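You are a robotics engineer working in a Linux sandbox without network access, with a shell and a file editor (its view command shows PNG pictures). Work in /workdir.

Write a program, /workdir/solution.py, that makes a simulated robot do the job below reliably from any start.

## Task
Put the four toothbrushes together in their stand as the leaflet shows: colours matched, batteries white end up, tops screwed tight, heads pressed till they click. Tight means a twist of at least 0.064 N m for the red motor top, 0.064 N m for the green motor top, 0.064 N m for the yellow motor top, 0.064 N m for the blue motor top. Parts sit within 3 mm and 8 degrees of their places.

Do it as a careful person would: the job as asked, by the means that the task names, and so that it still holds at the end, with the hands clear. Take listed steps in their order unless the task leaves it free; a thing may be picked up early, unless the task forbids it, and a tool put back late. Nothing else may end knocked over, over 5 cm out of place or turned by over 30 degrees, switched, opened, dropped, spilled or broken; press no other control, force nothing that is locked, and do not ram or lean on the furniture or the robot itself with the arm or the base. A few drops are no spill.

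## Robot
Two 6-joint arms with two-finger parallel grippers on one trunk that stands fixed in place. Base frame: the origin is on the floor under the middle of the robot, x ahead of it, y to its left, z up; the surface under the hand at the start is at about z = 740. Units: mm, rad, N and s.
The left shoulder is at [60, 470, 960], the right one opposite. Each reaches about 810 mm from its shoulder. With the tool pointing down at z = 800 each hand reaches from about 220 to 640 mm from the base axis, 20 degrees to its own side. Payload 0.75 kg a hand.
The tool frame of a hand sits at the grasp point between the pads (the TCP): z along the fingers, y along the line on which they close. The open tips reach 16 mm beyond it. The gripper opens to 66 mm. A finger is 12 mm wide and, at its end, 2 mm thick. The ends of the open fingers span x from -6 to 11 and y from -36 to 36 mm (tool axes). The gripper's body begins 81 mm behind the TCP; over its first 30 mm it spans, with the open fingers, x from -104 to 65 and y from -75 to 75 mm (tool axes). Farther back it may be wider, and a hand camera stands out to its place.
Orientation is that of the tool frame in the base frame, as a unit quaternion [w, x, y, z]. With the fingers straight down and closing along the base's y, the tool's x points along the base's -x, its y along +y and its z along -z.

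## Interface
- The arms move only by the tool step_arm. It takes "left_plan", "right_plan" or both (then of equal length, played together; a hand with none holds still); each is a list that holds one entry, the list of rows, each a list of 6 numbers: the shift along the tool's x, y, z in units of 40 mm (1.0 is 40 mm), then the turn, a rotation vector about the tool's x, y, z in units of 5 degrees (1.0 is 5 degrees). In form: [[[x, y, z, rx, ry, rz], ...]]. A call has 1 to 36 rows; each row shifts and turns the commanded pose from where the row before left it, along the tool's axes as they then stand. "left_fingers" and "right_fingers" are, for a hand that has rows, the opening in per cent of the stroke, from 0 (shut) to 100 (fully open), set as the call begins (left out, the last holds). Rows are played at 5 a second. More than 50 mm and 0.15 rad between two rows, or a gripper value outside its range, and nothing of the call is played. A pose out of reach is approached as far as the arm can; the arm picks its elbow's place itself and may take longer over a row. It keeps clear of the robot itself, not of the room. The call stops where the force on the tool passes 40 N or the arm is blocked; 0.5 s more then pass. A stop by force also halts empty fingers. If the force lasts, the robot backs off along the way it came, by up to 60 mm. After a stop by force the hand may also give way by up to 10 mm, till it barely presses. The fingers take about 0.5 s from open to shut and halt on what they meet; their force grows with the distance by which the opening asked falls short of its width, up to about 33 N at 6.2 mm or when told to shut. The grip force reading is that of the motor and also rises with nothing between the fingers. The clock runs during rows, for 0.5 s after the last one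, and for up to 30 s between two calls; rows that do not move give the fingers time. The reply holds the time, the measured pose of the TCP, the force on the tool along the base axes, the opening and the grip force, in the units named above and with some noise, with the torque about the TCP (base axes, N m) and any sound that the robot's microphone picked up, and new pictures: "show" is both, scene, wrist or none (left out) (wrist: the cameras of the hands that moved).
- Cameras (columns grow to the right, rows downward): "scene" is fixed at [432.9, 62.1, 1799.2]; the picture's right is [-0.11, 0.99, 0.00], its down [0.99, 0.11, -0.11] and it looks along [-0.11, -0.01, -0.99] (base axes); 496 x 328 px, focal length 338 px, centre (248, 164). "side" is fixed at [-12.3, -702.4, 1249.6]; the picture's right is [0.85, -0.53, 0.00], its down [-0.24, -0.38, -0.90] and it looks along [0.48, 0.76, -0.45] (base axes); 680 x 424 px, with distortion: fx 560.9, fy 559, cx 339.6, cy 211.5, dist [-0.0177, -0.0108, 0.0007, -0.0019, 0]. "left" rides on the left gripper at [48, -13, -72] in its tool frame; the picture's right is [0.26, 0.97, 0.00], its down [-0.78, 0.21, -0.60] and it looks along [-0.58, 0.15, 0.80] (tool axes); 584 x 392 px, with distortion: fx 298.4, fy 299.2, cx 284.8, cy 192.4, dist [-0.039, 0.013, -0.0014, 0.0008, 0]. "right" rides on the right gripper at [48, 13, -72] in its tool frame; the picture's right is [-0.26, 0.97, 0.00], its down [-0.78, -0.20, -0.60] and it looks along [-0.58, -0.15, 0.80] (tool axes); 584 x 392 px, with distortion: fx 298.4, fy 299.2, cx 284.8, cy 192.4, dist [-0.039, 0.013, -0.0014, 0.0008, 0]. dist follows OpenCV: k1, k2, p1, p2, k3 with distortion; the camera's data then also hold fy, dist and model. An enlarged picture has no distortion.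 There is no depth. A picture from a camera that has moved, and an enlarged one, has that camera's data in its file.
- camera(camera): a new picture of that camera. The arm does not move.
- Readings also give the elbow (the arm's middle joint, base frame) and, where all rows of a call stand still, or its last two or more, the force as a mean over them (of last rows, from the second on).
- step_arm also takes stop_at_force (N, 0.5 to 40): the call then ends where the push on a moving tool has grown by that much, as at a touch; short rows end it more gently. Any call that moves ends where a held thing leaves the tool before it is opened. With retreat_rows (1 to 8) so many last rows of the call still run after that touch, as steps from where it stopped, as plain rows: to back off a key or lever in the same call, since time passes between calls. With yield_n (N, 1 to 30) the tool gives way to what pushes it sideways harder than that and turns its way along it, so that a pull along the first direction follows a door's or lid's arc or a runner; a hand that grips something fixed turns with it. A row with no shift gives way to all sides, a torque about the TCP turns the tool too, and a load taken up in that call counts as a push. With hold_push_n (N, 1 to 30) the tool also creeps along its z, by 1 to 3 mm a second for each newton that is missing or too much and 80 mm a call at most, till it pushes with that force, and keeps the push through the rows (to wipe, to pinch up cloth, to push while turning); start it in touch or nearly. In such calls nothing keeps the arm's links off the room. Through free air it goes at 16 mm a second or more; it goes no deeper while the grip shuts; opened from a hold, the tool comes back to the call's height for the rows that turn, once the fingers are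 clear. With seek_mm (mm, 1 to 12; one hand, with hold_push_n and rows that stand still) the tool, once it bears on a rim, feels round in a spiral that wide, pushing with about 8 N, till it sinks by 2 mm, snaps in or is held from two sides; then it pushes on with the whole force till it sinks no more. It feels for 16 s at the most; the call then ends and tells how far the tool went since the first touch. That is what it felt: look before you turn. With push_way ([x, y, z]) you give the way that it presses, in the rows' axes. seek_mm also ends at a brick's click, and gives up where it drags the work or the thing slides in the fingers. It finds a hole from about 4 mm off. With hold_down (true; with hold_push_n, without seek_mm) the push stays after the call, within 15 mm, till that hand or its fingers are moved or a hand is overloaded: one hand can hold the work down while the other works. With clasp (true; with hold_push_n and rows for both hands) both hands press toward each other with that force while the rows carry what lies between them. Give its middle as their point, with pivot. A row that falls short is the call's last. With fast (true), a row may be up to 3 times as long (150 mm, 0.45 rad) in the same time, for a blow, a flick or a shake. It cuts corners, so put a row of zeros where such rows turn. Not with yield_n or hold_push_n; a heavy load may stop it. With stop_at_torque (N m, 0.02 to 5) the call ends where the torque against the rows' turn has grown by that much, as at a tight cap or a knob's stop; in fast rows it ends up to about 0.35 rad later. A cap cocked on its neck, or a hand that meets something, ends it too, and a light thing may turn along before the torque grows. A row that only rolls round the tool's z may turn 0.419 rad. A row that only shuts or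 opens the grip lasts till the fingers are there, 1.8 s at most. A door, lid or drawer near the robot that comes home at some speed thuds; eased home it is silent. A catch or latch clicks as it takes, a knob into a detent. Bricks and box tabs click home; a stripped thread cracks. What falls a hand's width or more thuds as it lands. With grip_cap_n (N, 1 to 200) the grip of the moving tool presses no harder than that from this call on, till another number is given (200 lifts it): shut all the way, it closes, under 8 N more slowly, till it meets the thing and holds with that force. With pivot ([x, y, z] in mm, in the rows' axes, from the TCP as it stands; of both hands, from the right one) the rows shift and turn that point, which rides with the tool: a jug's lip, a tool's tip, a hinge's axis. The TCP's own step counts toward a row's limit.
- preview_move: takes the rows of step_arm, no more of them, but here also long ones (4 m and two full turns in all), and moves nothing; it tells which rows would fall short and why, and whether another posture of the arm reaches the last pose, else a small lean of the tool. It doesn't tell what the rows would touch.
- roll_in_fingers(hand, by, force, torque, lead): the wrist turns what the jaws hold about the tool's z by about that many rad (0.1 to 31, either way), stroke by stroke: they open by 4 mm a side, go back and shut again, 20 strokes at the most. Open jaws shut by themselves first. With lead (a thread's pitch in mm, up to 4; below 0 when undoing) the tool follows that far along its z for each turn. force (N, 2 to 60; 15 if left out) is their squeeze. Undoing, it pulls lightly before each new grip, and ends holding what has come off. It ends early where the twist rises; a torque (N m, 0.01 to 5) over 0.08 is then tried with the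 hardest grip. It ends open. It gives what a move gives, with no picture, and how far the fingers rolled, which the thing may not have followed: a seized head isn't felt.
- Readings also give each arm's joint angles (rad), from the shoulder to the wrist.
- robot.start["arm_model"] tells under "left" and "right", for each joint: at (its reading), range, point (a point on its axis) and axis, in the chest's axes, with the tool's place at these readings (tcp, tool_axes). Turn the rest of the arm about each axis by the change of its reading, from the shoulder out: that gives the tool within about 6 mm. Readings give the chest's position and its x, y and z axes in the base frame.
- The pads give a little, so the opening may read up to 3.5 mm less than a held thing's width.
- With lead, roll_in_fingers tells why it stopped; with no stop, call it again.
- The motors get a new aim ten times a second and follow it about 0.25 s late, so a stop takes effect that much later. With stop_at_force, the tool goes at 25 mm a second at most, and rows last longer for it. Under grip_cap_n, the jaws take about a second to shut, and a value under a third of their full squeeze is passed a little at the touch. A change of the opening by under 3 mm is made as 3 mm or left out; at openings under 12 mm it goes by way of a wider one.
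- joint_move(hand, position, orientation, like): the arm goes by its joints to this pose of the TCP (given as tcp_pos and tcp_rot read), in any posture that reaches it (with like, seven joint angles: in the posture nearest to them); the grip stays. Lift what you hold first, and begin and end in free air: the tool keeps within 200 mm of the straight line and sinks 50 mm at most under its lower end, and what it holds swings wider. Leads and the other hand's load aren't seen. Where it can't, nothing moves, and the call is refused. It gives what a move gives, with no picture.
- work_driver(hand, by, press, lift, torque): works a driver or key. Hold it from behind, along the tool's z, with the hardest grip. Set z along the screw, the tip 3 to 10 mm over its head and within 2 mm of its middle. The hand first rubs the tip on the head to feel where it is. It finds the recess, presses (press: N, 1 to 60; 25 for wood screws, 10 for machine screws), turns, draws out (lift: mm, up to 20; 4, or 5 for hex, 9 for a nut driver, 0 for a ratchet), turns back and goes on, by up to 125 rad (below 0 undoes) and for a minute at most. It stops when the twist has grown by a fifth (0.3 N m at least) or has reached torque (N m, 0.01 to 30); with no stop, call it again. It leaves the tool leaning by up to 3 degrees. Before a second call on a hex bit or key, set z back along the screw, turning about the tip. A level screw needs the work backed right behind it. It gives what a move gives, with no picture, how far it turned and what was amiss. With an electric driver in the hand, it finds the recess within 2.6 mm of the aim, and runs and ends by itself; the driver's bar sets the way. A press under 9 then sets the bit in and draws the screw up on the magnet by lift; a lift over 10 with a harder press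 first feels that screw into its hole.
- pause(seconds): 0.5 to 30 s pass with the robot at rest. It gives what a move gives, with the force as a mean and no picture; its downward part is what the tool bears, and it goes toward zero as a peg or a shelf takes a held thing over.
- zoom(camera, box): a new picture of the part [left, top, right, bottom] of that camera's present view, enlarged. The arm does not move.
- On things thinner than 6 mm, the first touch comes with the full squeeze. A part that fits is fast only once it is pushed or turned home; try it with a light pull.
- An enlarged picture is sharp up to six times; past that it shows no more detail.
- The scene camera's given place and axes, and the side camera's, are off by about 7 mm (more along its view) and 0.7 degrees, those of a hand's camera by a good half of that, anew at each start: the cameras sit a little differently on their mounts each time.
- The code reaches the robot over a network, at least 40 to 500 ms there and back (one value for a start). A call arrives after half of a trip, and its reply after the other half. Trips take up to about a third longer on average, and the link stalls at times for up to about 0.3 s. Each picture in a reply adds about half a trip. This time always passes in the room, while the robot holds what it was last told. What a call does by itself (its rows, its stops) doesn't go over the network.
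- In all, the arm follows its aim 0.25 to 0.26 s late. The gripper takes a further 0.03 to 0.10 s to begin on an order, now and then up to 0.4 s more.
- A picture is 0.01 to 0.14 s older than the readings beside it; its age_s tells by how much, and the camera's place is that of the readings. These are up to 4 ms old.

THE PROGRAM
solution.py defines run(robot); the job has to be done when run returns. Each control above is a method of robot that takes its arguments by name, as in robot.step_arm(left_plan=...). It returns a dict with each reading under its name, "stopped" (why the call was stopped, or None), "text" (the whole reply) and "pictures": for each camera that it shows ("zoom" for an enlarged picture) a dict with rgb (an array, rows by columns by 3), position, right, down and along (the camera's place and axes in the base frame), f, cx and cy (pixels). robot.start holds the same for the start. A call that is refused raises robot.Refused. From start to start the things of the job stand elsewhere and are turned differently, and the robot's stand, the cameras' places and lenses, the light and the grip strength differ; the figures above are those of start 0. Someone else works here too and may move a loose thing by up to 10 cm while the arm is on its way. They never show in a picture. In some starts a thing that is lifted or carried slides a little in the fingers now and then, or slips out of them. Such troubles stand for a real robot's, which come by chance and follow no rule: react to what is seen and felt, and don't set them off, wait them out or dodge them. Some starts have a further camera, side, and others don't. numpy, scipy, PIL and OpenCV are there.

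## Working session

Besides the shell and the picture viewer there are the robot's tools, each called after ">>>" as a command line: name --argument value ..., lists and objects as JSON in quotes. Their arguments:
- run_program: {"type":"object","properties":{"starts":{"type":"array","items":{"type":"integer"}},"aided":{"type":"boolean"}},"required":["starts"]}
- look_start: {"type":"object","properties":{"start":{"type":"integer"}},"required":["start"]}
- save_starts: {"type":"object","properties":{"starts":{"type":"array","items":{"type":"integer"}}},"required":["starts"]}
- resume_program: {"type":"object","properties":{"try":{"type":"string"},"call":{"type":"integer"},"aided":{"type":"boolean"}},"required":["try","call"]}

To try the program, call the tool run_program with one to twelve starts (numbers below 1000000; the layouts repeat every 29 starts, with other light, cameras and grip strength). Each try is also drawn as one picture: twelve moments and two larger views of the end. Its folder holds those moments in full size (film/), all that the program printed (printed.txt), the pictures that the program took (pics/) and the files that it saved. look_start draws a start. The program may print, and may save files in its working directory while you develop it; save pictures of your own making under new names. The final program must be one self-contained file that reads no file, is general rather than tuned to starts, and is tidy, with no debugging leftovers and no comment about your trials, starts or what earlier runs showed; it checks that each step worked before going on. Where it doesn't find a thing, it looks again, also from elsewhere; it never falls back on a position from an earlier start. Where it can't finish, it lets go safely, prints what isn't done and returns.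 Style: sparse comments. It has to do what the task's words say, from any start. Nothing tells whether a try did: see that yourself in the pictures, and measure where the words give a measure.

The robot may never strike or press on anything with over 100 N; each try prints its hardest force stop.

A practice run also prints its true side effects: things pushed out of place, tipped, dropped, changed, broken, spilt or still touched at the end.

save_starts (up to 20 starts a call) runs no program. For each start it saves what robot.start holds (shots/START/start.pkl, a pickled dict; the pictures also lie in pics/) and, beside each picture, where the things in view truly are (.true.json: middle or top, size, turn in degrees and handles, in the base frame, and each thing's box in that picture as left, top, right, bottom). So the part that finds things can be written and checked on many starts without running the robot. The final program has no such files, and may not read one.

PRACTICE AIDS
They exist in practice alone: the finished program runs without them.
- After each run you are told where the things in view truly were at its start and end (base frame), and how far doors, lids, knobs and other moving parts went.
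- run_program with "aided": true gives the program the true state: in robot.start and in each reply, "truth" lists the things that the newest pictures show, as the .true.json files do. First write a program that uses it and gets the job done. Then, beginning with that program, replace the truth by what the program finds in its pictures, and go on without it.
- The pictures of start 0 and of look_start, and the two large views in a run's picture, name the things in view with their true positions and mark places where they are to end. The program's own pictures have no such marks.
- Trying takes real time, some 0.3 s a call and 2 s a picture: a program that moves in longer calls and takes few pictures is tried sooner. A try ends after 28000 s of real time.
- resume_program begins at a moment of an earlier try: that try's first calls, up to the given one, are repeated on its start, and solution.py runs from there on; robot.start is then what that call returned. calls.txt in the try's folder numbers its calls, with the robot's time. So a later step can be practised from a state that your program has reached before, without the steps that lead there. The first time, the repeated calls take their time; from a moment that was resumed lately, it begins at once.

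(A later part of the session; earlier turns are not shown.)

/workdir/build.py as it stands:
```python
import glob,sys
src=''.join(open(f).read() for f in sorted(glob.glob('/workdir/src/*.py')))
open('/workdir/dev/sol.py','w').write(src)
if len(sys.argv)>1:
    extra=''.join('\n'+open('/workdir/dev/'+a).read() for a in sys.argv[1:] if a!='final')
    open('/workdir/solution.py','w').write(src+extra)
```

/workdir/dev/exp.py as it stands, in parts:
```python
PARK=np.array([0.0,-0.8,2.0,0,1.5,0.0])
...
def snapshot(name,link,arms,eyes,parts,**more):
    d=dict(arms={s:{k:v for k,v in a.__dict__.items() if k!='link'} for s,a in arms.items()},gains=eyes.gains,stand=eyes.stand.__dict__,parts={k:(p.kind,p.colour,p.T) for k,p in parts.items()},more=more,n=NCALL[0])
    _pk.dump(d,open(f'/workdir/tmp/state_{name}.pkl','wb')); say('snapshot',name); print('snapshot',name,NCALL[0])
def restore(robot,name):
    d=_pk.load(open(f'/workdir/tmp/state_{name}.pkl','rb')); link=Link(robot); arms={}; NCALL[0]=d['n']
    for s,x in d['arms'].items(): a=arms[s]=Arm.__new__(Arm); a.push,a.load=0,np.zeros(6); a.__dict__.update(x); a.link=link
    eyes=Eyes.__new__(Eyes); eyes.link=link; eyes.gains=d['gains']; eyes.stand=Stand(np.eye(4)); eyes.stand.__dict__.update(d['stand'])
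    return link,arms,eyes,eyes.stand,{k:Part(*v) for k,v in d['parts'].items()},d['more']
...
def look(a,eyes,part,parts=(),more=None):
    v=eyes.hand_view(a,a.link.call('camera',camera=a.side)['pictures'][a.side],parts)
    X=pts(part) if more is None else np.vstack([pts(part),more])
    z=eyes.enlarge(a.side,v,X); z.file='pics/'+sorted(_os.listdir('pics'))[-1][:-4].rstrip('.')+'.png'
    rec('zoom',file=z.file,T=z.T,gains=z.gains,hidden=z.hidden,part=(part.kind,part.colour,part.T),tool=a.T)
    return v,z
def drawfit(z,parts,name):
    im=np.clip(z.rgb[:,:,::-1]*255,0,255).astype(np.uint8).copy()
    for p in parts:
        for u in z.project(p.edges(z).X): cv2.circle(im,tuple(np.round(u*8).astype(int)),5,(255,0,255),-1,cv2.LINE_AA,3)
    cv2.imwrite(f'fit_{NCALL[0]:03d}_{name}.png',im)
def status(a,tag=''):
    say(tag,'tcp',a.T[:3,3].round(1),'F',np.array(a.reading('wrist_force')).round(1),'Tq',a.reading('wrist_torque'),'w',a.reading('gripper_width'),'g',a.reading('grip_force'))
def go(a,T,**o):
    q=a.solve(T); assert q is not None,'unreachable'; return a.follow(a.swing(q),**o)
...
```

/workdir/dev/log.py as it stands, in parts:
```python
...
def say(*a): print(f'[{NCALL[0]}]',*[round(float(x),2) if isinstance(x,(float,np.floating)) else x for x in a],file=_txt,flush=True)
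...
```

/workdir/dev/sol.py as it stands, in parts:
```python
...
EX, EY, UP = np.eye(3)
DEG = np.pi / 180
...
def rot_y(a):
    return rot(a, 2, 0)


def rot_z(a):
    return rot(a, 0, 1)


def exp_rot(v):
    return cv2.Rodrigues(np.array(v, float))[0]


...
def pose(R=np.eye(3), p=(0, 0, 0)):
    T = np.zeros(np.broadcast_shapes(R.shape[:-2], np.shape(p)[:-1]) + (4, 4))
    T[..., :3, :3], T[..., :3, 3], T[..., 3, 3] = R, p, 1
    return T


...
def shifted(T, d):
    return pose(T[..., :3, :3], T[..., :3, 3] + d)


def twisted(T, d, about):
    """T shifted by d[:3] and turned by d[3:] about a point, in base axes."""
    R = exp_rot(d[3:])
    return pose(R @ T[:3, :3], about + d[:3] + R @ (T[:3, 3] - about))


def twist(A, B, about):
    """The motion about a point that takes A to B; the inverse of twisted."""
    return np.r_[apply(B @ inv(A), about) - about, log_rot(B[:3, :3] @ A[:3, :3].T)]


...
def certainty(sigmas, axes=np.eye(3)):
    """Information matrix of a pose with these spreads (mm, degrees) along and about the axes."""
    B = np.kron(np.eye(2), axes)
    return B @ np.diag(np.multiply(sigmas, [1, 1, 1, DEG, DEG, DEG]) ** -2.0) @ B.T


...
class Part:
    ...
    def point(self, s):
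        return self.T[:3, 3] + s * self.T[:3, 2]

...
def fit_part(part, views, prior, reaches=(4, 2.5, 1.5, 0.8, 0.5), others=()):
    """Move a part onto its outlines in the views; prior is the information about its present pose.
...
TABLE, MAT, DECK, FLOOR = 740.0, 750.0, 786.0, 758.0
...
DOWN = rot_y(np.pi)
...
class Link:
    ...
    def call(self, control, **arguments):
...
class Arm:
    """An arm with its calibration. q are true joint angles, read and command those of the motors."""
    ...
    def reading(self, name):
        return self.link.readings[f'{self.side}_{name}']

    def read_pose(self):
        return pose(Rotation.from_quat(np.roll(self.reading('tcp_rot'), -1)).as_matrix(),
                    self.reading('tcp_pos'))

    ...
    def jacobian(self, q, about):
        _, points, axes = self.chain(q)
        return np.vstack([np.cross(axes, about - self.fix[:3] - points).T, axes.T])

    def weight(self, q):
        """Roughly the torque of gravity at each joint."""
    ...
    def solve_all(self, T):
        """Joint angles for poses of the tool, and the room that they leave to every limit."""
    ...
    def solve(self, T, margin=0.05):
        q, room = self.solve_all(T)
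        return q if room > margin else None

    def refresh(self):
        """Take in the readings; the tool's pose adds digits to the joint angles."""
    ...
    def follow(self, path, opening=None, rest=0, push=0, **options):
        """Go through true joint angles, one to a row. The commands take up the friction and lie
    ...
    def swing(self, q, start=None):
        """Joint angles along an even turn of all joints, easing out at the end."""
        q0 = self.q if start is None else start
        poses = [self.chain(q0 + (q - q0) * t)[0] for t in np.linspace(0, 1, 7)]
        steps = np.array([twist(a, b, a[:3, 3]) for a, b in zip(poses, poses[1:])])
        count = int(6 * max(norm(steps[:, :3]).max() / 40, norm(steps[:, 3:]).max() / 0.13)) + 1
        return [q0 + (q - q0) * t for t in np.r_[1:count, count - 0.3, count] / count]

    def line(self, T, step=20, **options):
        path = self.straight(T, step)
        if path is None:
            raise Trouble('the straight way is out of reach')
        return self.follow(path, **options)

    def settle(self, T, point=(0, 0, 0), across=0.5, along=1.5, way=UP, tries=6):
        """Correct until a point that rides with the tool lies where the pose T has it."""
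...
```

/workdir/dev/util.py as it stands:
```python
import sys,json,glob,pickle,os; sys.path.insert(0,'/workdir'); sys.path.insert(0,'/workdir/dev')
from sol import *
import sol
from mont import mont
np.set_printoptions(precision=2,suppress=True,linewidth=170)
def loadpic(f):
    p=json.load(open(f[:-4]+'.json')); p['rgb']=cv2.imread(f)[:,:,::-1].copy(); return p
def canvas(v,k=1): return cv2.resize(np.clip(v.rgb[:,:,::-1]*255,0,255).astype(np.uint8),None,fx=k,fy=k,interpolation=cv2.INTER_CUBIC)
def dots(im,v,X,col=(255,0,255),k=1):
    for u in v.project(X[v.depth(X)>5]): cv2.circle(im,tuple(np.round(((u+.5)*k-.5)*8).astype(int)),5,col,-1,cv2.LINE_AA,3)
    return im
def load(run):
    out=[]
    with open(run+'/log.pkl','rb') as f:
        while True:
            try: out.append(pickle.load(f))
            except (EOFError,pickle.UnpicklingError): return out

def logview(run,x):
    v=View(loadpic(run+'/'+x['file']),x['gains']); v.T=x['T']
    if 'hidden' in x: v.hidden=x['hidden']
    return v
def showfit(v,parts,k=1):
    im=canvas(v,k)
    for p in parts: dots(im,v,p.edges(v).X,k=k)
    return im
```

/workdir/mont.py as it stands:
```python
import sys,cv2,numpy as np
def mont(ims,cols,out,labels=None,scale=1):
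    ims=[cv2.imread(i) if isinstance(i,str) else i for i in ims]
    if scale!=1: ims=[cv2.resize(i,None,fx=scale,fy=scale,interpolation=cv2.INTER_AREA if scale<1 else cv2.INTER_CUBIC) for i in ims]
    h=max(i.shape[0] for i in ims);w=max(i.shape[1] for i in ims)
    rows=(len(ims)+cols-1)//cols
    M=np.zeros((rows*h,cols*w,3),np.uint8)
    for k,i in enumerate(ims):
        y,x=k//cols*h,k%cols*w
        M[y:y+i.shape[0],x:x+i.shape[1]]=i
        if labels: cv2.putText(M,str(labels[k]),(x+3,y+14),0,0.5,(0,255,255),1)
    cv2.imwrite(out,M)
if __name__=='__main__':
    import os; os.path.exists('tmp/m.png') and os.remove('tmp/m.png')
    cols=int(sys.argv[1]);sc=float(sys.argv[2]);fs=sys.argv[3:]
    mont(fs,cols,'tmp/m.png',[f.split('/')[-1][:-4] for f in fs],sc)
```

```bash
cd /workdir && cat > dev/e9.py <<'E'
def grasp(c,z,depth,tilt,head):
    R=rot_z(head)@rot_y(-tilt)@DOWN; return pose(R,np.r_[c[:2],z]+(depth-16)*R[:,2])
def yaws(link):
    r=link.call('camera',camera='scene'); d={t['name']:t for t in r['truth'] if abs(t['centre'][0]-433)<20 and abs(t['centre'][1]-89)<20}
    return [(k.split()[-1],v['centre'],v['yaw'],v['tilt']) for k,v in d.items() if 'battery' not in k]
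def run(robot):
    link,arms,eyes,st,parts,m=restore(robot,'h'); a,b=arms['left'],arms['right']; h=parts['handle']; top=parts['top']; top.T=pose(p=h.point(70))
    a.follow(a.swing(a.solve(shifted(a.T,UP*(1030-a.T[2,3])))),opening=34); a.follow(a.swing(PARK))
    c=h.point(50); G=grasp(c,812,7,77*DEG,18*DEG); say(b.solve_all(G))
    A=shifted(G,-60*G[:3,2]); b.follow(b.swing(PARK)); go(b,shifted(A,UP*150),opening=36); b.line(A,rest=2); say('settle',b.settle(A,across=1))
    v,z=look(b,eyes,h,[h,top],top.point(40)[None]); T0=h.T; h.covered=DECK+1
    say('fit',fit_part(h,[z],certainty([3,3,.5,1,1,20]),(4,2,1,.5)),twist(T0,h.T,h.point(50))[:3],v.located); top.T=h.T@pose(p=70*UP); drawfit(z,[h,top],'holder')
    c=h.point(50); G=grasp(c,812,7,77*DEG,18*DEG); b.line(G,8,rest=1); say('settle',b.settle(G,across=.6)); b.follow([],opening=0,rest=4); status(b,'hold'); say(yaws(link))
    v,z=look(b,eyes,top,[h,top],h.point(40)[None]); drawfit(z,[h,top],'held')
    G=grasp(c,866,9,0,-20*DEG+1.5); go(a,shifted(G,UP*90),opening=34); a.line(G,10,rest=1); say('settle',a.settle(G,across=.6))
    snapshot('m',link,arms,eyes,parts)
    for cap in (4,7,11,16,200):
        a.follow([],opening=0,rest=7,grip_cap_n=cap); status(a,f'cap {cap}')
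        for k in range(4):
            T=twisted(G,np.r_[0,0,0,-UP*(k+1)*10*DEG],c); a.line(T,rest=2)
            say(' Tq',a.reading('wrist_torque'),b.reading('wrist_torque'),'q6 lag',((a.read-a.command)[5]*1e3).round(1),yaws(link) if k%2 else '')
        a.follow([],opening=34,rest=2,grip_cap_n=200); a.line(G,rest=1); status(a,'back')
    link.call('camera',camera='side')
E
python3 build.py log.py exp.py e9.py
```

```text
(no output)
```

>>> resume_program --try "016_start5" --call 283 --aided true

```text
start 5: the program ran to its end; ended at 587 s after 74 calls; force stops 0; side effects: tb handle green is still touched; picture: runs/025_start5/film.png
truly, at the start (base frame, mm): red brush handle middle [455.0, 293.0, 790.0], turned -90.0 degrees; purple battery middle [390.0, 351.0, 775.0], turned 71.0 degrees; red name ring middle [329.0, 187.0, 754.0], turned 79.0 degrees; green brush handle middle [584.0, 336.0, 780.0], turned 56.0 degrees; purple battery middle [355.0, 275.0, 775.0], turned -173.0 degrees; green name ring middle [290.0, 342.0, 744.0], turned 89.0 degrees; yellow brush handle middle [568.0, -181.0, 780.0], turned -109.0 degrees; purple battery middle [338.0, -2.0, 775.0], turned -130.0 degrees; yellow name ring middle [413.0, -185.0, 754.0], turned -3.0 degrees; blue brush handle middle [594.0, -229.0, 780.0], turned 161.0 degrees; purple battery middle [421.0, -230.0, 775.0], turned 78.0 degrees; blue name ring middle [398.0, -278.0, 744.0], turned -32.0 degrees; red motor top middle [486.0, 422.0, 753.0], turned 89.0 degrees; white brush head middle [513.0, 233.0, 784.0], turned -90.0 degrees; green motor top middle [455.0, 233.0, 790.0], turned -90.0 degrees; white brush head middle [513.0, 293.0, 784.0], turned -90.0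 degrees
truly, at the end (base frame, mm): red brush handle middle [455.0, 293.0, 790.0], turned -90.0 degrees; purple battery middle [390.0, 351.0, 775.0], turned 71.0 degrees; red name ring middle [329.0, 187.0, 754.0], turned 79.0 degrees; green brush handle middle [432.0, 88.0, 808.0], turned 39.0 degrees; green name ring middle [290.0, 342.0, 744.0], turned 89.0 degrees; yellow brush handle middle [568.0, -181.0, 780.0], turned -109.0 degrees; purple battery middle [338.0, -2.0, 775.0], turned -130.0 degrees; yellow name ring middle [413.0, -185.0, 754.0], turned -4.0 degrees; blue brush handle middle [594.0, -229.0, 780.0], turned 161.0 degrees; purple battery middle [421.0, -230.0, 775.0], turned 78.0 degrees; blue name ring middle [398.0, -278.0, 744.0], turned -32.0 degrees; red motor top middle [486.0, 422.0, 753.0], turned 89.0 degrees; white brush head middle [514.0, 233.0, 784.0], turned -90.0 degrees; green motor top middle [430.0, 85.0, 878.0], turned -49.0 degrees; white brush head middle [514.0, 293.0, 784.0], turned -90.0 degrees; yellow motor top middle [460.0, -225.0, 763.0], turned 129.0 degrees
snapshot m 311
```

```bash
cd /workdir && r=$(ls -d runs/* | tail -1); echo $r; cat $r/log.txt; python3 mont.py 3 1 $r/fit_* $(ls $r/pics/*side.png | tail -1)
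```

```text
runs/025_start5
[285] (array([ 1.24,  1.1 ,  1.15, -1.81,  0.93,  2.25]), np.float64(0.11358698799736455))
[290] settle 0.54
[292] fit 0.61 [ 2.55 -0.87 -1.37] False
[299] settle 0.86
[300] hold tcp [433.1  83.2 817.4] F [ 1.9  2.8 -0.7] Tq [0.02, 0.07, 0.19] w 24.4 g 22.9
[301] [('handle', [433.0, 88.0, 798.0], 65.0, 0), ('top', [433.0, 87.0, 869.0], -23.0, 0)]
[311] settle 1.62
[311] snapshot m
[312] cap 4 tcp [442.3  84.9 877. ] F [ 3.2 -3.9  0.7] Tq [0.07, 0.16, 0.01] w 25.7 g 4.0
[313]  Tq [0.11, 0.21, 0.06] [0.02, -0.17, -0.1] q6 lag 3.0 
[315]  Tq [0.03, 0.0, 0.06] [0.01, -0.07, -0.1] q6 lag 3.0 [('handle', [433.0, 88.0, 803.0], 64.0, 1), ('top', [435.0, 87.0, 873.0], -24.0, 1)]
[316]  Tq [0.08, -0.03, 0.06] [-0.01, 0.06, -0.01] q6 lag 3.0 
[318]  Tq [0.08, 0.17, 0.12] [-0.02, -0.05, -0.1] q6 lag 3.0 [('handle', [433.0, 89.0, 804.0], 65.0, 1), ('top', [434.0, 88.0, 874.0], -24.0, 1)]
[320] back tcp [440.   85.2 871.4] F [-8.4  8.8  0.1] Tq [-0.1, -0.07, -0.01] w 34.6 g 0.1
[321] cap 7 tcp [440.   85.1 871.8] F [-7.4  8.2  0.6] Tq [-0.11, -0.13, -0.03] w 25.7 g 6.2
[322]  Tq [-0.06, -0.03, 0.03] [-0.02, 0.22, 0.11] q6 lag 3.0 
[324]  Tq [0.03, -0.04, 0.14] [0.03, 0.12, 0.0] q6 lag 3.0 [('handle', [435.0, 89.0, 807.0], 64.0, 1), ('top', [435.0, 88.0, 877.0], -24.0, 1)]
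[325]  Tq [0.18, 0.15, 0.03] [0.07, 0.11, 0.04] q6 lag 3.0 
[327]  Tq [0.09, 0.02, 0.1] [-0.01, -0.09, -0.09] q6 lag 3.0 [('handle', [434.0, 89.0, 807.0], 64.0, 1), ('top', [435.0, 87.0, 877.0], -24.0, 1)]
[329] back tcp [440.1  83.5 873.8] F [-0.2  0.  -3.7] Tq [-0.16, -0.16, -0.03] w 33.7 g 0.0
[330] cap 11 tcp [440.2  84.  876. ] F [-1.5  2.7 -1.1] Tq [-0.19, -0.04, 0.02] w 25.4 g 10.7
[331]  Tq [0.21, 0.21, 0.07] [0.02, -0.16, -0.13] q6 lag 3.0 
[333]  Tq [-0.24, -0.08, 0.19] [-0.04, -0.2, -0.29] q6 lag 3.0 [('handle', [433.0, 88.0, 806.0], 64.0, 1), ('top', [434.0, 87.0, 877.0], -24.0, 1)]
[334]  Tq [-0.04, -0.08, 0.11] [0.08, -0.12, -0.14] q6 lag 3.0 
[336]  Tq [0.13, 0.02, 0.19] [-0.16, 0.07, -0.21] q6 lag 3.0 [('handle', [433.0, 88.0, 806.0], 63.0, 2), ('top', [431.0, 87.0, 876.0], -26.0, 2)]
[338] back tcp [437.4  84.4 867.3] F [-8.   8.5 -0.5] Tq [-0.11, -0.12, -0.05] w 34.0 g 0.1
[339] cap 16 tcp [437.4  84.4 867.3] F [-2.6  2.8  3. ] Tq [0.04, -0.03, -0.01] w 25.7 g 14.3
[340]  Tq [0.08, 0.24, 0.06] [-0.02, 0.27, 0.11] q6 lag 3.0 
[342]  Tq [0.14, 0.19, 0.23] [-0.03, 0.08, -0.1] q6 lag 3.0 [('handle', [435.0, 89.0, 810.0], 60.0, 1), ('top', [436.0, 89.0, 880.0], -28.0, 1)]
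[343]  Tq [-0.23, -0.07, 0.22] [0.02, 0.12, -0.12] q6 lag 3.0 
[345]  Tq [-0.15, 0.11, 0.21] [-0.05, 0.07, -0.15] q6 lag 3.0 [('handle', [436.0, 89.0, 811.0], 59.0, 3), ('top', [439.0, 89.0, 881.0], -30.0, 3)]
[347] back tcp [443.7  86.1 877.9] F [ 1.8 -1.6  3.5] Tq [0.16, 0.12, -0.02] w 34.3 g 0.1
[348] cap 200 tcp [443.5  86.1 877.5] F [ 1.2 -1.3  3.9] Tq [0.04, 0.03, -0.06] w 25.4 g 22.8
[349]  Tq [0.01, 0.08, 0.26] [-0.02, -0.17, -0.28] q6 lag 3.0 
[351]  Tq [0.01, 0.17, 0.28] [0.0, -0.2, -0.35] q6 lag 3.0 [('handle', [435.0, 88.0, 808.0], 56.0, 1), ('top', [435.0, 87.0, 879.0], -33.0, 1)]
[352]  Tq [0.26, -0.02, 0.14] [0.06, -0.08, -0.28] q6 lag 3.0 
[354]  Tq [0.1, 0.01, 0.27] [0.08, -0.07, -0.49] q6 lag 3.0 [('handle', [432.0, 87.0, 807.0], 38.0, 3), ('top', [430.0, 84.0, 877.0], -50.0, 3)]
[356] back tcp [439.4  87.4 866.8] F [ 5.2 -6.3 -2. ] Tq [0.15, 0.09, -0.02] w 33.7 g 0.2
```

View /workdir/tmp/m.png

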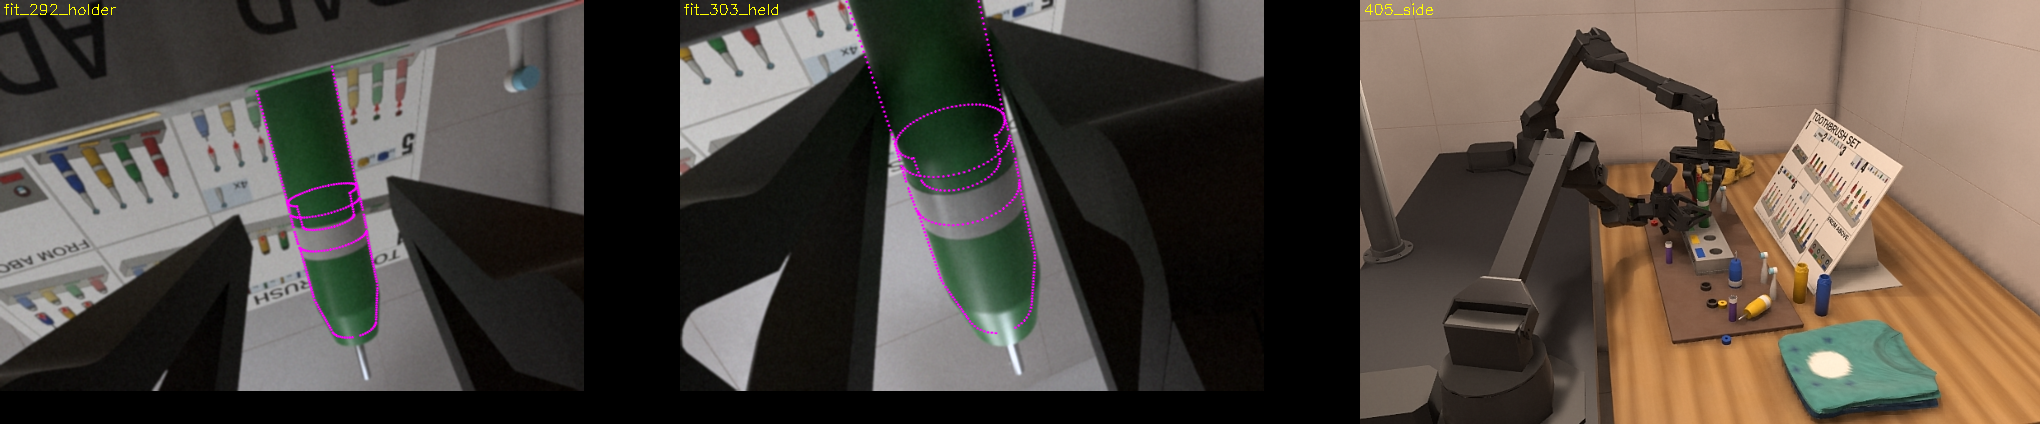

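```bash
cd /workdir
cat dev/stiff.py | sed -n 6,30p; cat > tmp/s1.py <<'E'
import sys; sys.path.insert(0,'/workdir/dev')
from util import *
class L: pass
def mkarm(side,start=5):
    l=L(); l.readings=pickle.load(open(f'/workdir/shots/{start}/start.pkl','rb')); return Arm(l,side)
def series(runs,side):
    a=mkarm(side); C=a.read_pose(); out=[]
    for run,upto in runs:
        for x in load('runs/'+run):
            if x['kind']!='call' or x['n']>upto or x['name']!='step_arm' or side+'_plan' not in x['kw']: continue
            for r in x['kw'][side+'_plan'][0]: C=C@pose(exp_rot(np.array(r[3:])*5*DEG),np.array(r[:3])*40)
            a.link.readings=x['r']; a.refresh()
            if 'hold_push_n' in x['kw'] or x['r']['stopped']: C=a.read_pose()
            out.append((x['n'],a.solve_all(C)[0],a.read.copy(),a.T[:3,3].copy(),a.weight(a.q),len(x['kw'][side+'_plan'][0]),x['r'][side+'_wrist_force']))
    return out
if __name__=='__main__':
    S=series([('013_start5',176),('015_start5',192),('016_start5',283),('025_start5',999)],'left'); last=None
    for n,c,r,p,w,k,F in S:
        if n>283: print(n,k,'dcmd',((c-last[0])*1e3).round(1)[:5],'dread',((r-last[1])*1e3).round(1)[:5],'lag',((r-c)*1e3).round(1)[:5],p.round(1),w[1:3].round(1))
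        last=c,r
E
python3 tmp/s1.py | head -32
```

```text
def series(runs,side):
    a=mkarm(side); C=a.read_pose(); out=[]
    for run,upto in runs:
        for x in load(run):
            if x['kind']!='call' or x['n']>upto or x['name']!='step_arm' or side+'_plan' not in x['kw']: continue
            if x['r']['stopped'] or 'hold_push_n' in x['kw']: return out
            for row in x['kw'][side+'_plan'][0]: C=C@pose(exp_rot(np.array(row[3:])*5*DEG),np.array(row[:3])*40)
            a.link.readings=x['r']; a.refresh(); cmd=a.read.copy()
            for _ in range(4): T=a.chain(cmd)[0]; cmd+=np.linalg.solve(a.jacobian(cmd,T[:3,3]),twist(T,C,T[:3,3]))
            J=a.jacobian(a.read,a.T[:3,3]); J[:3]/=1000
            out.append((x['n'],a.read,cmd,J.T@np.r_[a.reading('wrist_force'),a.reading('wrist_torque')],a.weight(a.read)))
    return out
if __name__=='__main__':
  for runs,side in [([('runs/008_start5',999)],'left'),([('runs/008_start5',999)],'right'),([('runs/008_start6',999)],'left'),([('runs/008_start6',999)],'right'),([('runs/010_start5',40),('runs/011_start5',99)],'left')]:
    o=series(runs,side); e=np.array([x[1]-x[2] for x in o]); tau=np.array([x[3] for x in o]); W=np.array([x[4] for x in o]); print(side,len(o))
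    for j in range(6):
        A=np.c_[tau[:,j],W[:,j],np.ones(len(o))]; c=np.linalg.lstsq(A,e[:,j]*1e3,rcond=None)[0]
        print('  j',j,'mrad/Nm',c.round(2),'res',np.std(A@c-e[:,j]*1e3).round(2),'tau range',tau[:,j].min().round(2),tau[:,j].max().round(2),'W',W[:,j].min().round(2),W[:,j].max().round(2))
284 4 dcmd [  -0.3  113.9 -501.8    0.6  434.9] dread [  -0.6   70.2 -499.2    1.2  431.1] lag [ -0.2   3.5  19.5  -1.  -10.1] [ 431.2   86.1 1026.7] [9.2 3.6]
285 20 dcmd [ -813.6 -1581.   1510.7    12.5  -399.7] dread [ -851.3 -1554.   1487.6    38.6  -398.3] lag [-37.8  30.6  -3.6  25.1  -8.7] [ 255.1  472.6 1141.5] [0.2 4. ]
304 18 dcmd [  814.3  1506.3 -1143.8   -29.1    86.3] dread [  849.4  1484.3 -1130.    -50.7    91.2] lag [-2.8  8.6 10.2  3.5 -3.7] [436.9  85.2 958.6] [9.1 3.8]
305 10 dcmd [  -0.1   30.7  244.2   13.  -279.5] dread [   2.2   36.8  219.5    4.7 -265. ] lag [ -0.5  14.7 -14.6  -4.9  10.8] [435.3  83.6 873.6] [9.1 3.7]
306 2 dcmd [-3.2 -0.   5.5  2.4 -0.1] dread [-1.4  0.3 16.3  7.6 -8.9] lag [ 1.2 15.  -3.8  0.3  2. ] [432.9  85.1 868.7] [9.1 3.7]
307 2 dcmd [ -1.  -50.5 -11.6  -6.6   1.3] dread [ -2.2 -14.8  -2.3  -0.3   2.1] lag [ 0.  50.8  5.5  6.6  2.8] [434.9  84.9 877.3] [9.1 3.7]
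308 2 dcmd [ 4.5 54.2 11.3 -0.6 -9.5] dread [  2.7   8.    9.3  -6.6 -16.2] lag [-1.8  4.6  3.4  0.6 -3.9] [434.8  84.7 870.3] [9.1 3.7]
309 2 dcmd [  0.1 -48.3 -10.6   5.3   8.9] dread [-0.1 -3.9 -2.7  6.8 11. ] lag [-2.  49.  11.3  2.1 -1.8] [433.1  84.7 873.1] [9.1 3.7]
310 2 dcmd [-5.8 49.4 -1.2 -5.2 -6.3] dread [ 0.   7.3 -0.7 -4.8 -4.1] lag [ 3.9  6.9 11.8  2.6  0.3] [434.   85.  869.4] [9.1 3.7]
311 2 dcmd [ -0.7 -49.8  -2.7   4.2   6.7] dread [ -4.    0.2 -15.4   4.8  12.6] lag [ 0.5 56.9 -0.8  3.2  6.3] [436.1  84.7 873.8] [9.1 3.7]
312 7 dcmd [-0.  0. -0.  0.  0.] dread [ 0.9 -5.5  2.7 -0.3 -1.8] lag [ 1.4 51.4  1.8  2.9  4.5] [435.8  84.3 876. ] [9.1 3.7]
313 4 dcmd [ 5.7 45.4 14.5 -6.2 -7.6] dread [  2.3   0.3  11.3  -2.  -15.5] lag [-2.   6.3 -1.3  7.1 -3.4] [435.2  83.8 872.5] [9.1 3.7]
314 4 dcmd [ -0.    3.1 -11.9   0.1  14.3] dread [ 0.9  5.5 -9.  -6.1 16. ] lag [-1.1  8.7  1.5  0.9 -1.7] [434.9  85.1 872.2] [9.1 3.7]
316 4 dcmd [ -4.1 -49.7  13.    4.9  -8.6] dread [-1.8 -2.   1.6  6.4 -0.6] lag [ 1.1 56.4 -9.9  2.5  6.3] [434.6  85.  872.8] [9.1 3.7]
317 4 dcmd [ 0.   0.   3.7 -5.1 -4.6] dread [ -0.6  -5.8  10.   -4.7 -10.5] lag [ 0.6 50.6 -3.5  3.   0.4] [435.3  86.  873. ] [9.1 3.7]
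319 2 dcmd [-0.  0.  0.  0.  0.] dread [-0.2 -1.6  0.2 -0.4  5. ] lag [ 0.4 49.  -3.3  2.5  5.4] [434.8  86.7 873.7] [9.1 3.7]
320 8 dcmd [  4.2  46.9 -14.9   7.1   4.7] dread [ 3.2  6.8 -0.8  3.1 -4.6] lag [-0.5  8.9 10.7 -1.5 -3.9] [433.5  84.7 870.3] [9.1 3.7]
321 7 dcmd [0. 0. 0. 0. 0.] dread [ 0.1  1.  -3.5  0.2  3.8] lag [-0.4 10.   7.2 -1.3 -0.1] [433.5  84.6 870.8] [9.1 3.7]
322 4 dcmd [ -5.8 -47.1  -5.4  -0.5   5. ] dread [-3.7 -0.6 -3.3  3.8  5.1] lag [ 1.6 56.5  9.3  3.  -0.1] [434.4  85.5 872.1] [9.1 3.7]
323 4 dcmd [ 5.8  0.2  8.8 -3.2 -6.7] dread [ 0.2 -0.4 -2.6 -5.2 -0.4] lag [-3.9 56.  -2.   0.9  6.3] [435.6  85.5 873. ] [9.1 3.7]
325 4 dcmd [ 1.5  0.   3.6  6.2 -3. ] dread [ 3.1 -1.7  2.4  2.9 -3.8] lag [-2.2 54.3 -3.3 -2.4  5.5] [434.2  83.8 873.3] [9.1 3.7]
326 4 dcmd [-4.9 46.8  1.   0.7  0.2] dread [-4.4 -1.3  3.1  2.8 -3.4] lag [-1.7  6.1 -1.2 -0.3  1.9] [435.4  85.1 873. ] [9.1 3.8]
328 2 dcmd [0. 0. 0. 0. 0.] dread [ 0.1  4.7 -0.6 -0.2  0.1] lag [-1.5 10.9 -1.8 -0.5  2. ] [435.2  85.3 870.7] [9.1 3.7]
329 8 dcmd [  6.3 -44.4  -8.7  -4.9   4.1] dread [ 5.3 -4.5  0.9 -0.5 -1.9] lag [-2.6 50.7  7.8  4.  -3.9] [433.6  83.  872.9] [9.1 3.7]
330 7 dcmd [ 0. -0.  0. -0.  0.] dread [ 0.6 -2.2 -3.4 -3.7  7.2] lag [-2.  48.5  4.4  0.3  3.3] [433.7  83.5 875. ] [9.1 3.7]
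331 4 dcmd [-6.9 49.7  5.9  2.2 -1.2] dread [-4.5  2.2  0.1  6.  -3.6] lag [ 0.4  1.  -1.4  4.   0.9] [435.   84.  873.8] [9.1 3.7]
332 4 dcmd [ 5.2  2.8  1.1 -9.1  5.9] dread [ 1.2  2.4 -0.7 -9.4  7. ] lag [-3.7  0.6 -3.2  3.8  2. ] [434.8  85.8 872.7] [9.1 3.7]
334 4 dcmd [-0.   0.   1.9  8.3 -8.2] dread [-2.6  1.1  0.6  3.3 -8.7] lag [-6.3  1.7 -4.5 -1.2  1.5] [436.4  85.3 872. ] [9.1 3.7]
335 4 dcmd [  2.8 -46.7   0.8   0.6   7.7] dread [-0.3 -0.2  0.3 -3.   3.4] lag [-9.4 48.2 -5.1 -4.8 -2.9] [436.4  86.4 872. ] [9.1 3.7]
337 2 dcmd [-0.  0. -0.  0. -0.] dread [ 7.  -2.   3.1  2.3  0.2] lag [-2.5 46.2 -2.  -2.5 -2.7] [432.9  84.  872.1] [9.1 3.7]
338 9 dcmd [-3.9 45.8 -6.1  4.3 -0.4] dread [-0.2 12.1 -1.9  8.   3.9] lag [ 1.3 12.5  2.3  1.2  1.6] [430.9  84.  866.2] [9.1 3.7]
339 7 dcmd [0. 0. 0. 0. 0.] dread [-0.2  0.1 -0.2  0.3 -0.1] lag [ 1.1 12.6  2.1  1.5  1.5] [431.   83.9 866.2] [9.1 3.7]
```

```bash
cd /workdir && cat > tmp/s2.py <<'E'
import sys; sys.path.insert(0,'/workdir/dev'); sys.path.insert(0,'/workdir/tmp')
from util import *
from s1 import mkarm
a=mkarm('left'); C=a.read_pose(); last=None
for run,upto in [('013_start5',176),('015_start5',192),('016_start5',283),('025_start5',999)]:
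    for x in load('runs/'+run):
        if x['kind']!='call' or x['n']>upto or x['name']!='step_arm' or 'left_plan' not in x['kw']: continue
        for r in x['kw']['left_plan'][0]: C=C@pose(exp_rot(np.array(r[3:])*5*DEG),np.array(r[:3])*40)
        a.link.readings=x['r']; a.refresh()
        if 'hold_push_n' in x['kw'] or x['r']['stopped']: C=a.read_pose()
        J=a.jacobian(a.read,a.T[:3,3]); J[:3]/=1000; F=x['r'].get('left_mean force',a.reading('wrist_force')); tau=J.T@np.r_[F,a.reading('wrist_torque')]
        c=a.solve_all(C)[0]
        if 303<x['n']<312 or x['n'] in(320,329,338,347,356) or 20<x['n']<48: print(x['n'],len(x['kw']['left_plan'][0]),'lag',((a.read-c)*1e3).round(1),'tau',tau.round(2),'W',a.weight(a.q)[1:3].round(1),'q3',a.q[2].round(2))
E
python3 tmp/s2.py
```

```text
304 18 lag [ -2.8   8.6  10.2   3.5  -3.7 -17.1] tau [-0.22  1.84  3.93 -0.06  2.98 -0.04] W [9.1 3.8] q3 0.87
305 10 lag [ -0.5  14.7 -14.6  -4.9  10.8  -9.8] tau [ 0.03 -1.79 -1.32  0.01 -0.19 -0.01] W [9.1 3.7] q3 1.09
306 2 lag [  1.2  15.   -3.8   0.3   2.  -13.5] tau [ 0.24 -1.34 -1.68  0.02 -0.76 -0.01] W [9.1 3.7] q3 1.1
307 2 lag [  0.   50.8   5.5   6.6   2.8 -18.2] tau [-0.2   1.01 -0.3  -0.04 -0.69  0.06] W [9.1 3.7] q3 1.1
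308 2 lag [ -1.8   4.6   3.4   0.6  -3.9 -16.3] tau [-0.05 -1.02 -0.22 -0.09  0.31 -0.02] W [9.1 3.7] q3 1.11
309 2 lag [ -2.   49.   11.3   2.1  -1.8 -17. ] tau [-0.38  1.03 -0.5  -0.18 -0.82  0.03] W [9.1 3.7] q3 1.11
310 2 lag [  3.9   6.9  11.8   2.6   0.3 -16.4] tau [ 0.08  1.03  3.1   0.11  2.36 -0.  ] W [9.1 3.7] q3 1.11
311 2 lag [  0.5  56.9  -0.8   3.2   6.3 -16.9] tau [ 0.12  2.02  0.88  0.03 -0.26 -0.01] W [9.1 3.7] q3 1.09
320 8 lag [ -0.5   8.9  10.7  -1.5  -3.9 -15.7] tau [-0.04  0.92  3.21  0.01  2.31 -0.01] W [9.1 3.7] q3 1.11
329 8 lag [ -2.6  50.7   7.8   4.   -3.9 -22.8] tau [ 0.11  1.78  0.91  0.02 -0.18 -0.03] W [9.1 3.7] q3 1.1
338 9 lag [  1.3  12.5   2.3   1.2   1.6 -17.4] tau [-0.01  1.2   3.22 -0.04  2.17 -0.05] W [9.1 3.7] q3 1.1
347 9 lag [ -1.4  11.7  -5.5   0.4   0.3 -20.8] tau [-0.07 -1.89 -1.5  -0.07 -0.3  -0.02] W [9.1 3.7] q3 1.1
356 9 lag [ -0.2  51.2   0.1   3.2   1.7 -22.3] tau [ 0.38  0.47 -1.52  0.08 -1.45 -0.02] W [9.1 3.7] q3 1.11
```

```bash
cd /workdir && ls && wc -l src/*.py dev/*.py && cat build.py
```

```text
build.py
dev
mont.py
pics
runs
shots
solution.py
src
start0
tab.py
tmp
   112 src/10_geometry.py
   171 src/20_vision.py
   161 src/30_parts.py
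   113 src/35_stand.py
    33 src/38_hand.py
   243 src/40_arm.py
    55 src/45_eyes.py
    67 dev/ba.py
    21 dev/e1.py
    14 dev/e2.py
    15 dev/e3.py
    17 dev/e4.py
    17 dev/e5.py
    18 dev/e6.py
    17 dev/e7.py
    40 dev/e8.py
    23 dev/e9.py
   110 dev/exp.py
    41 dev/kfit.py
    99 dev/kin.py
    24 dev/log.py
    57 dev/shape.py
   888 dev/sol.py
    23 dev/stiff.py
    26 dev/util.py
    58 dev/vis0.py
  2463 total
import glob,sys
src=''.join(open(f).read() for f in sorted(glob.glob('/workdir/src/*.py')))
open('/workdir/dev/sol.py','w').write(src)
if len(sys.argv)>1:
    extra=''.join('\n'+open('/workdir/dev/'+a).read() for a in sys.argv[1:] if a!='final')
    open('/workdir/solution.py','w').write(src+extra)
```

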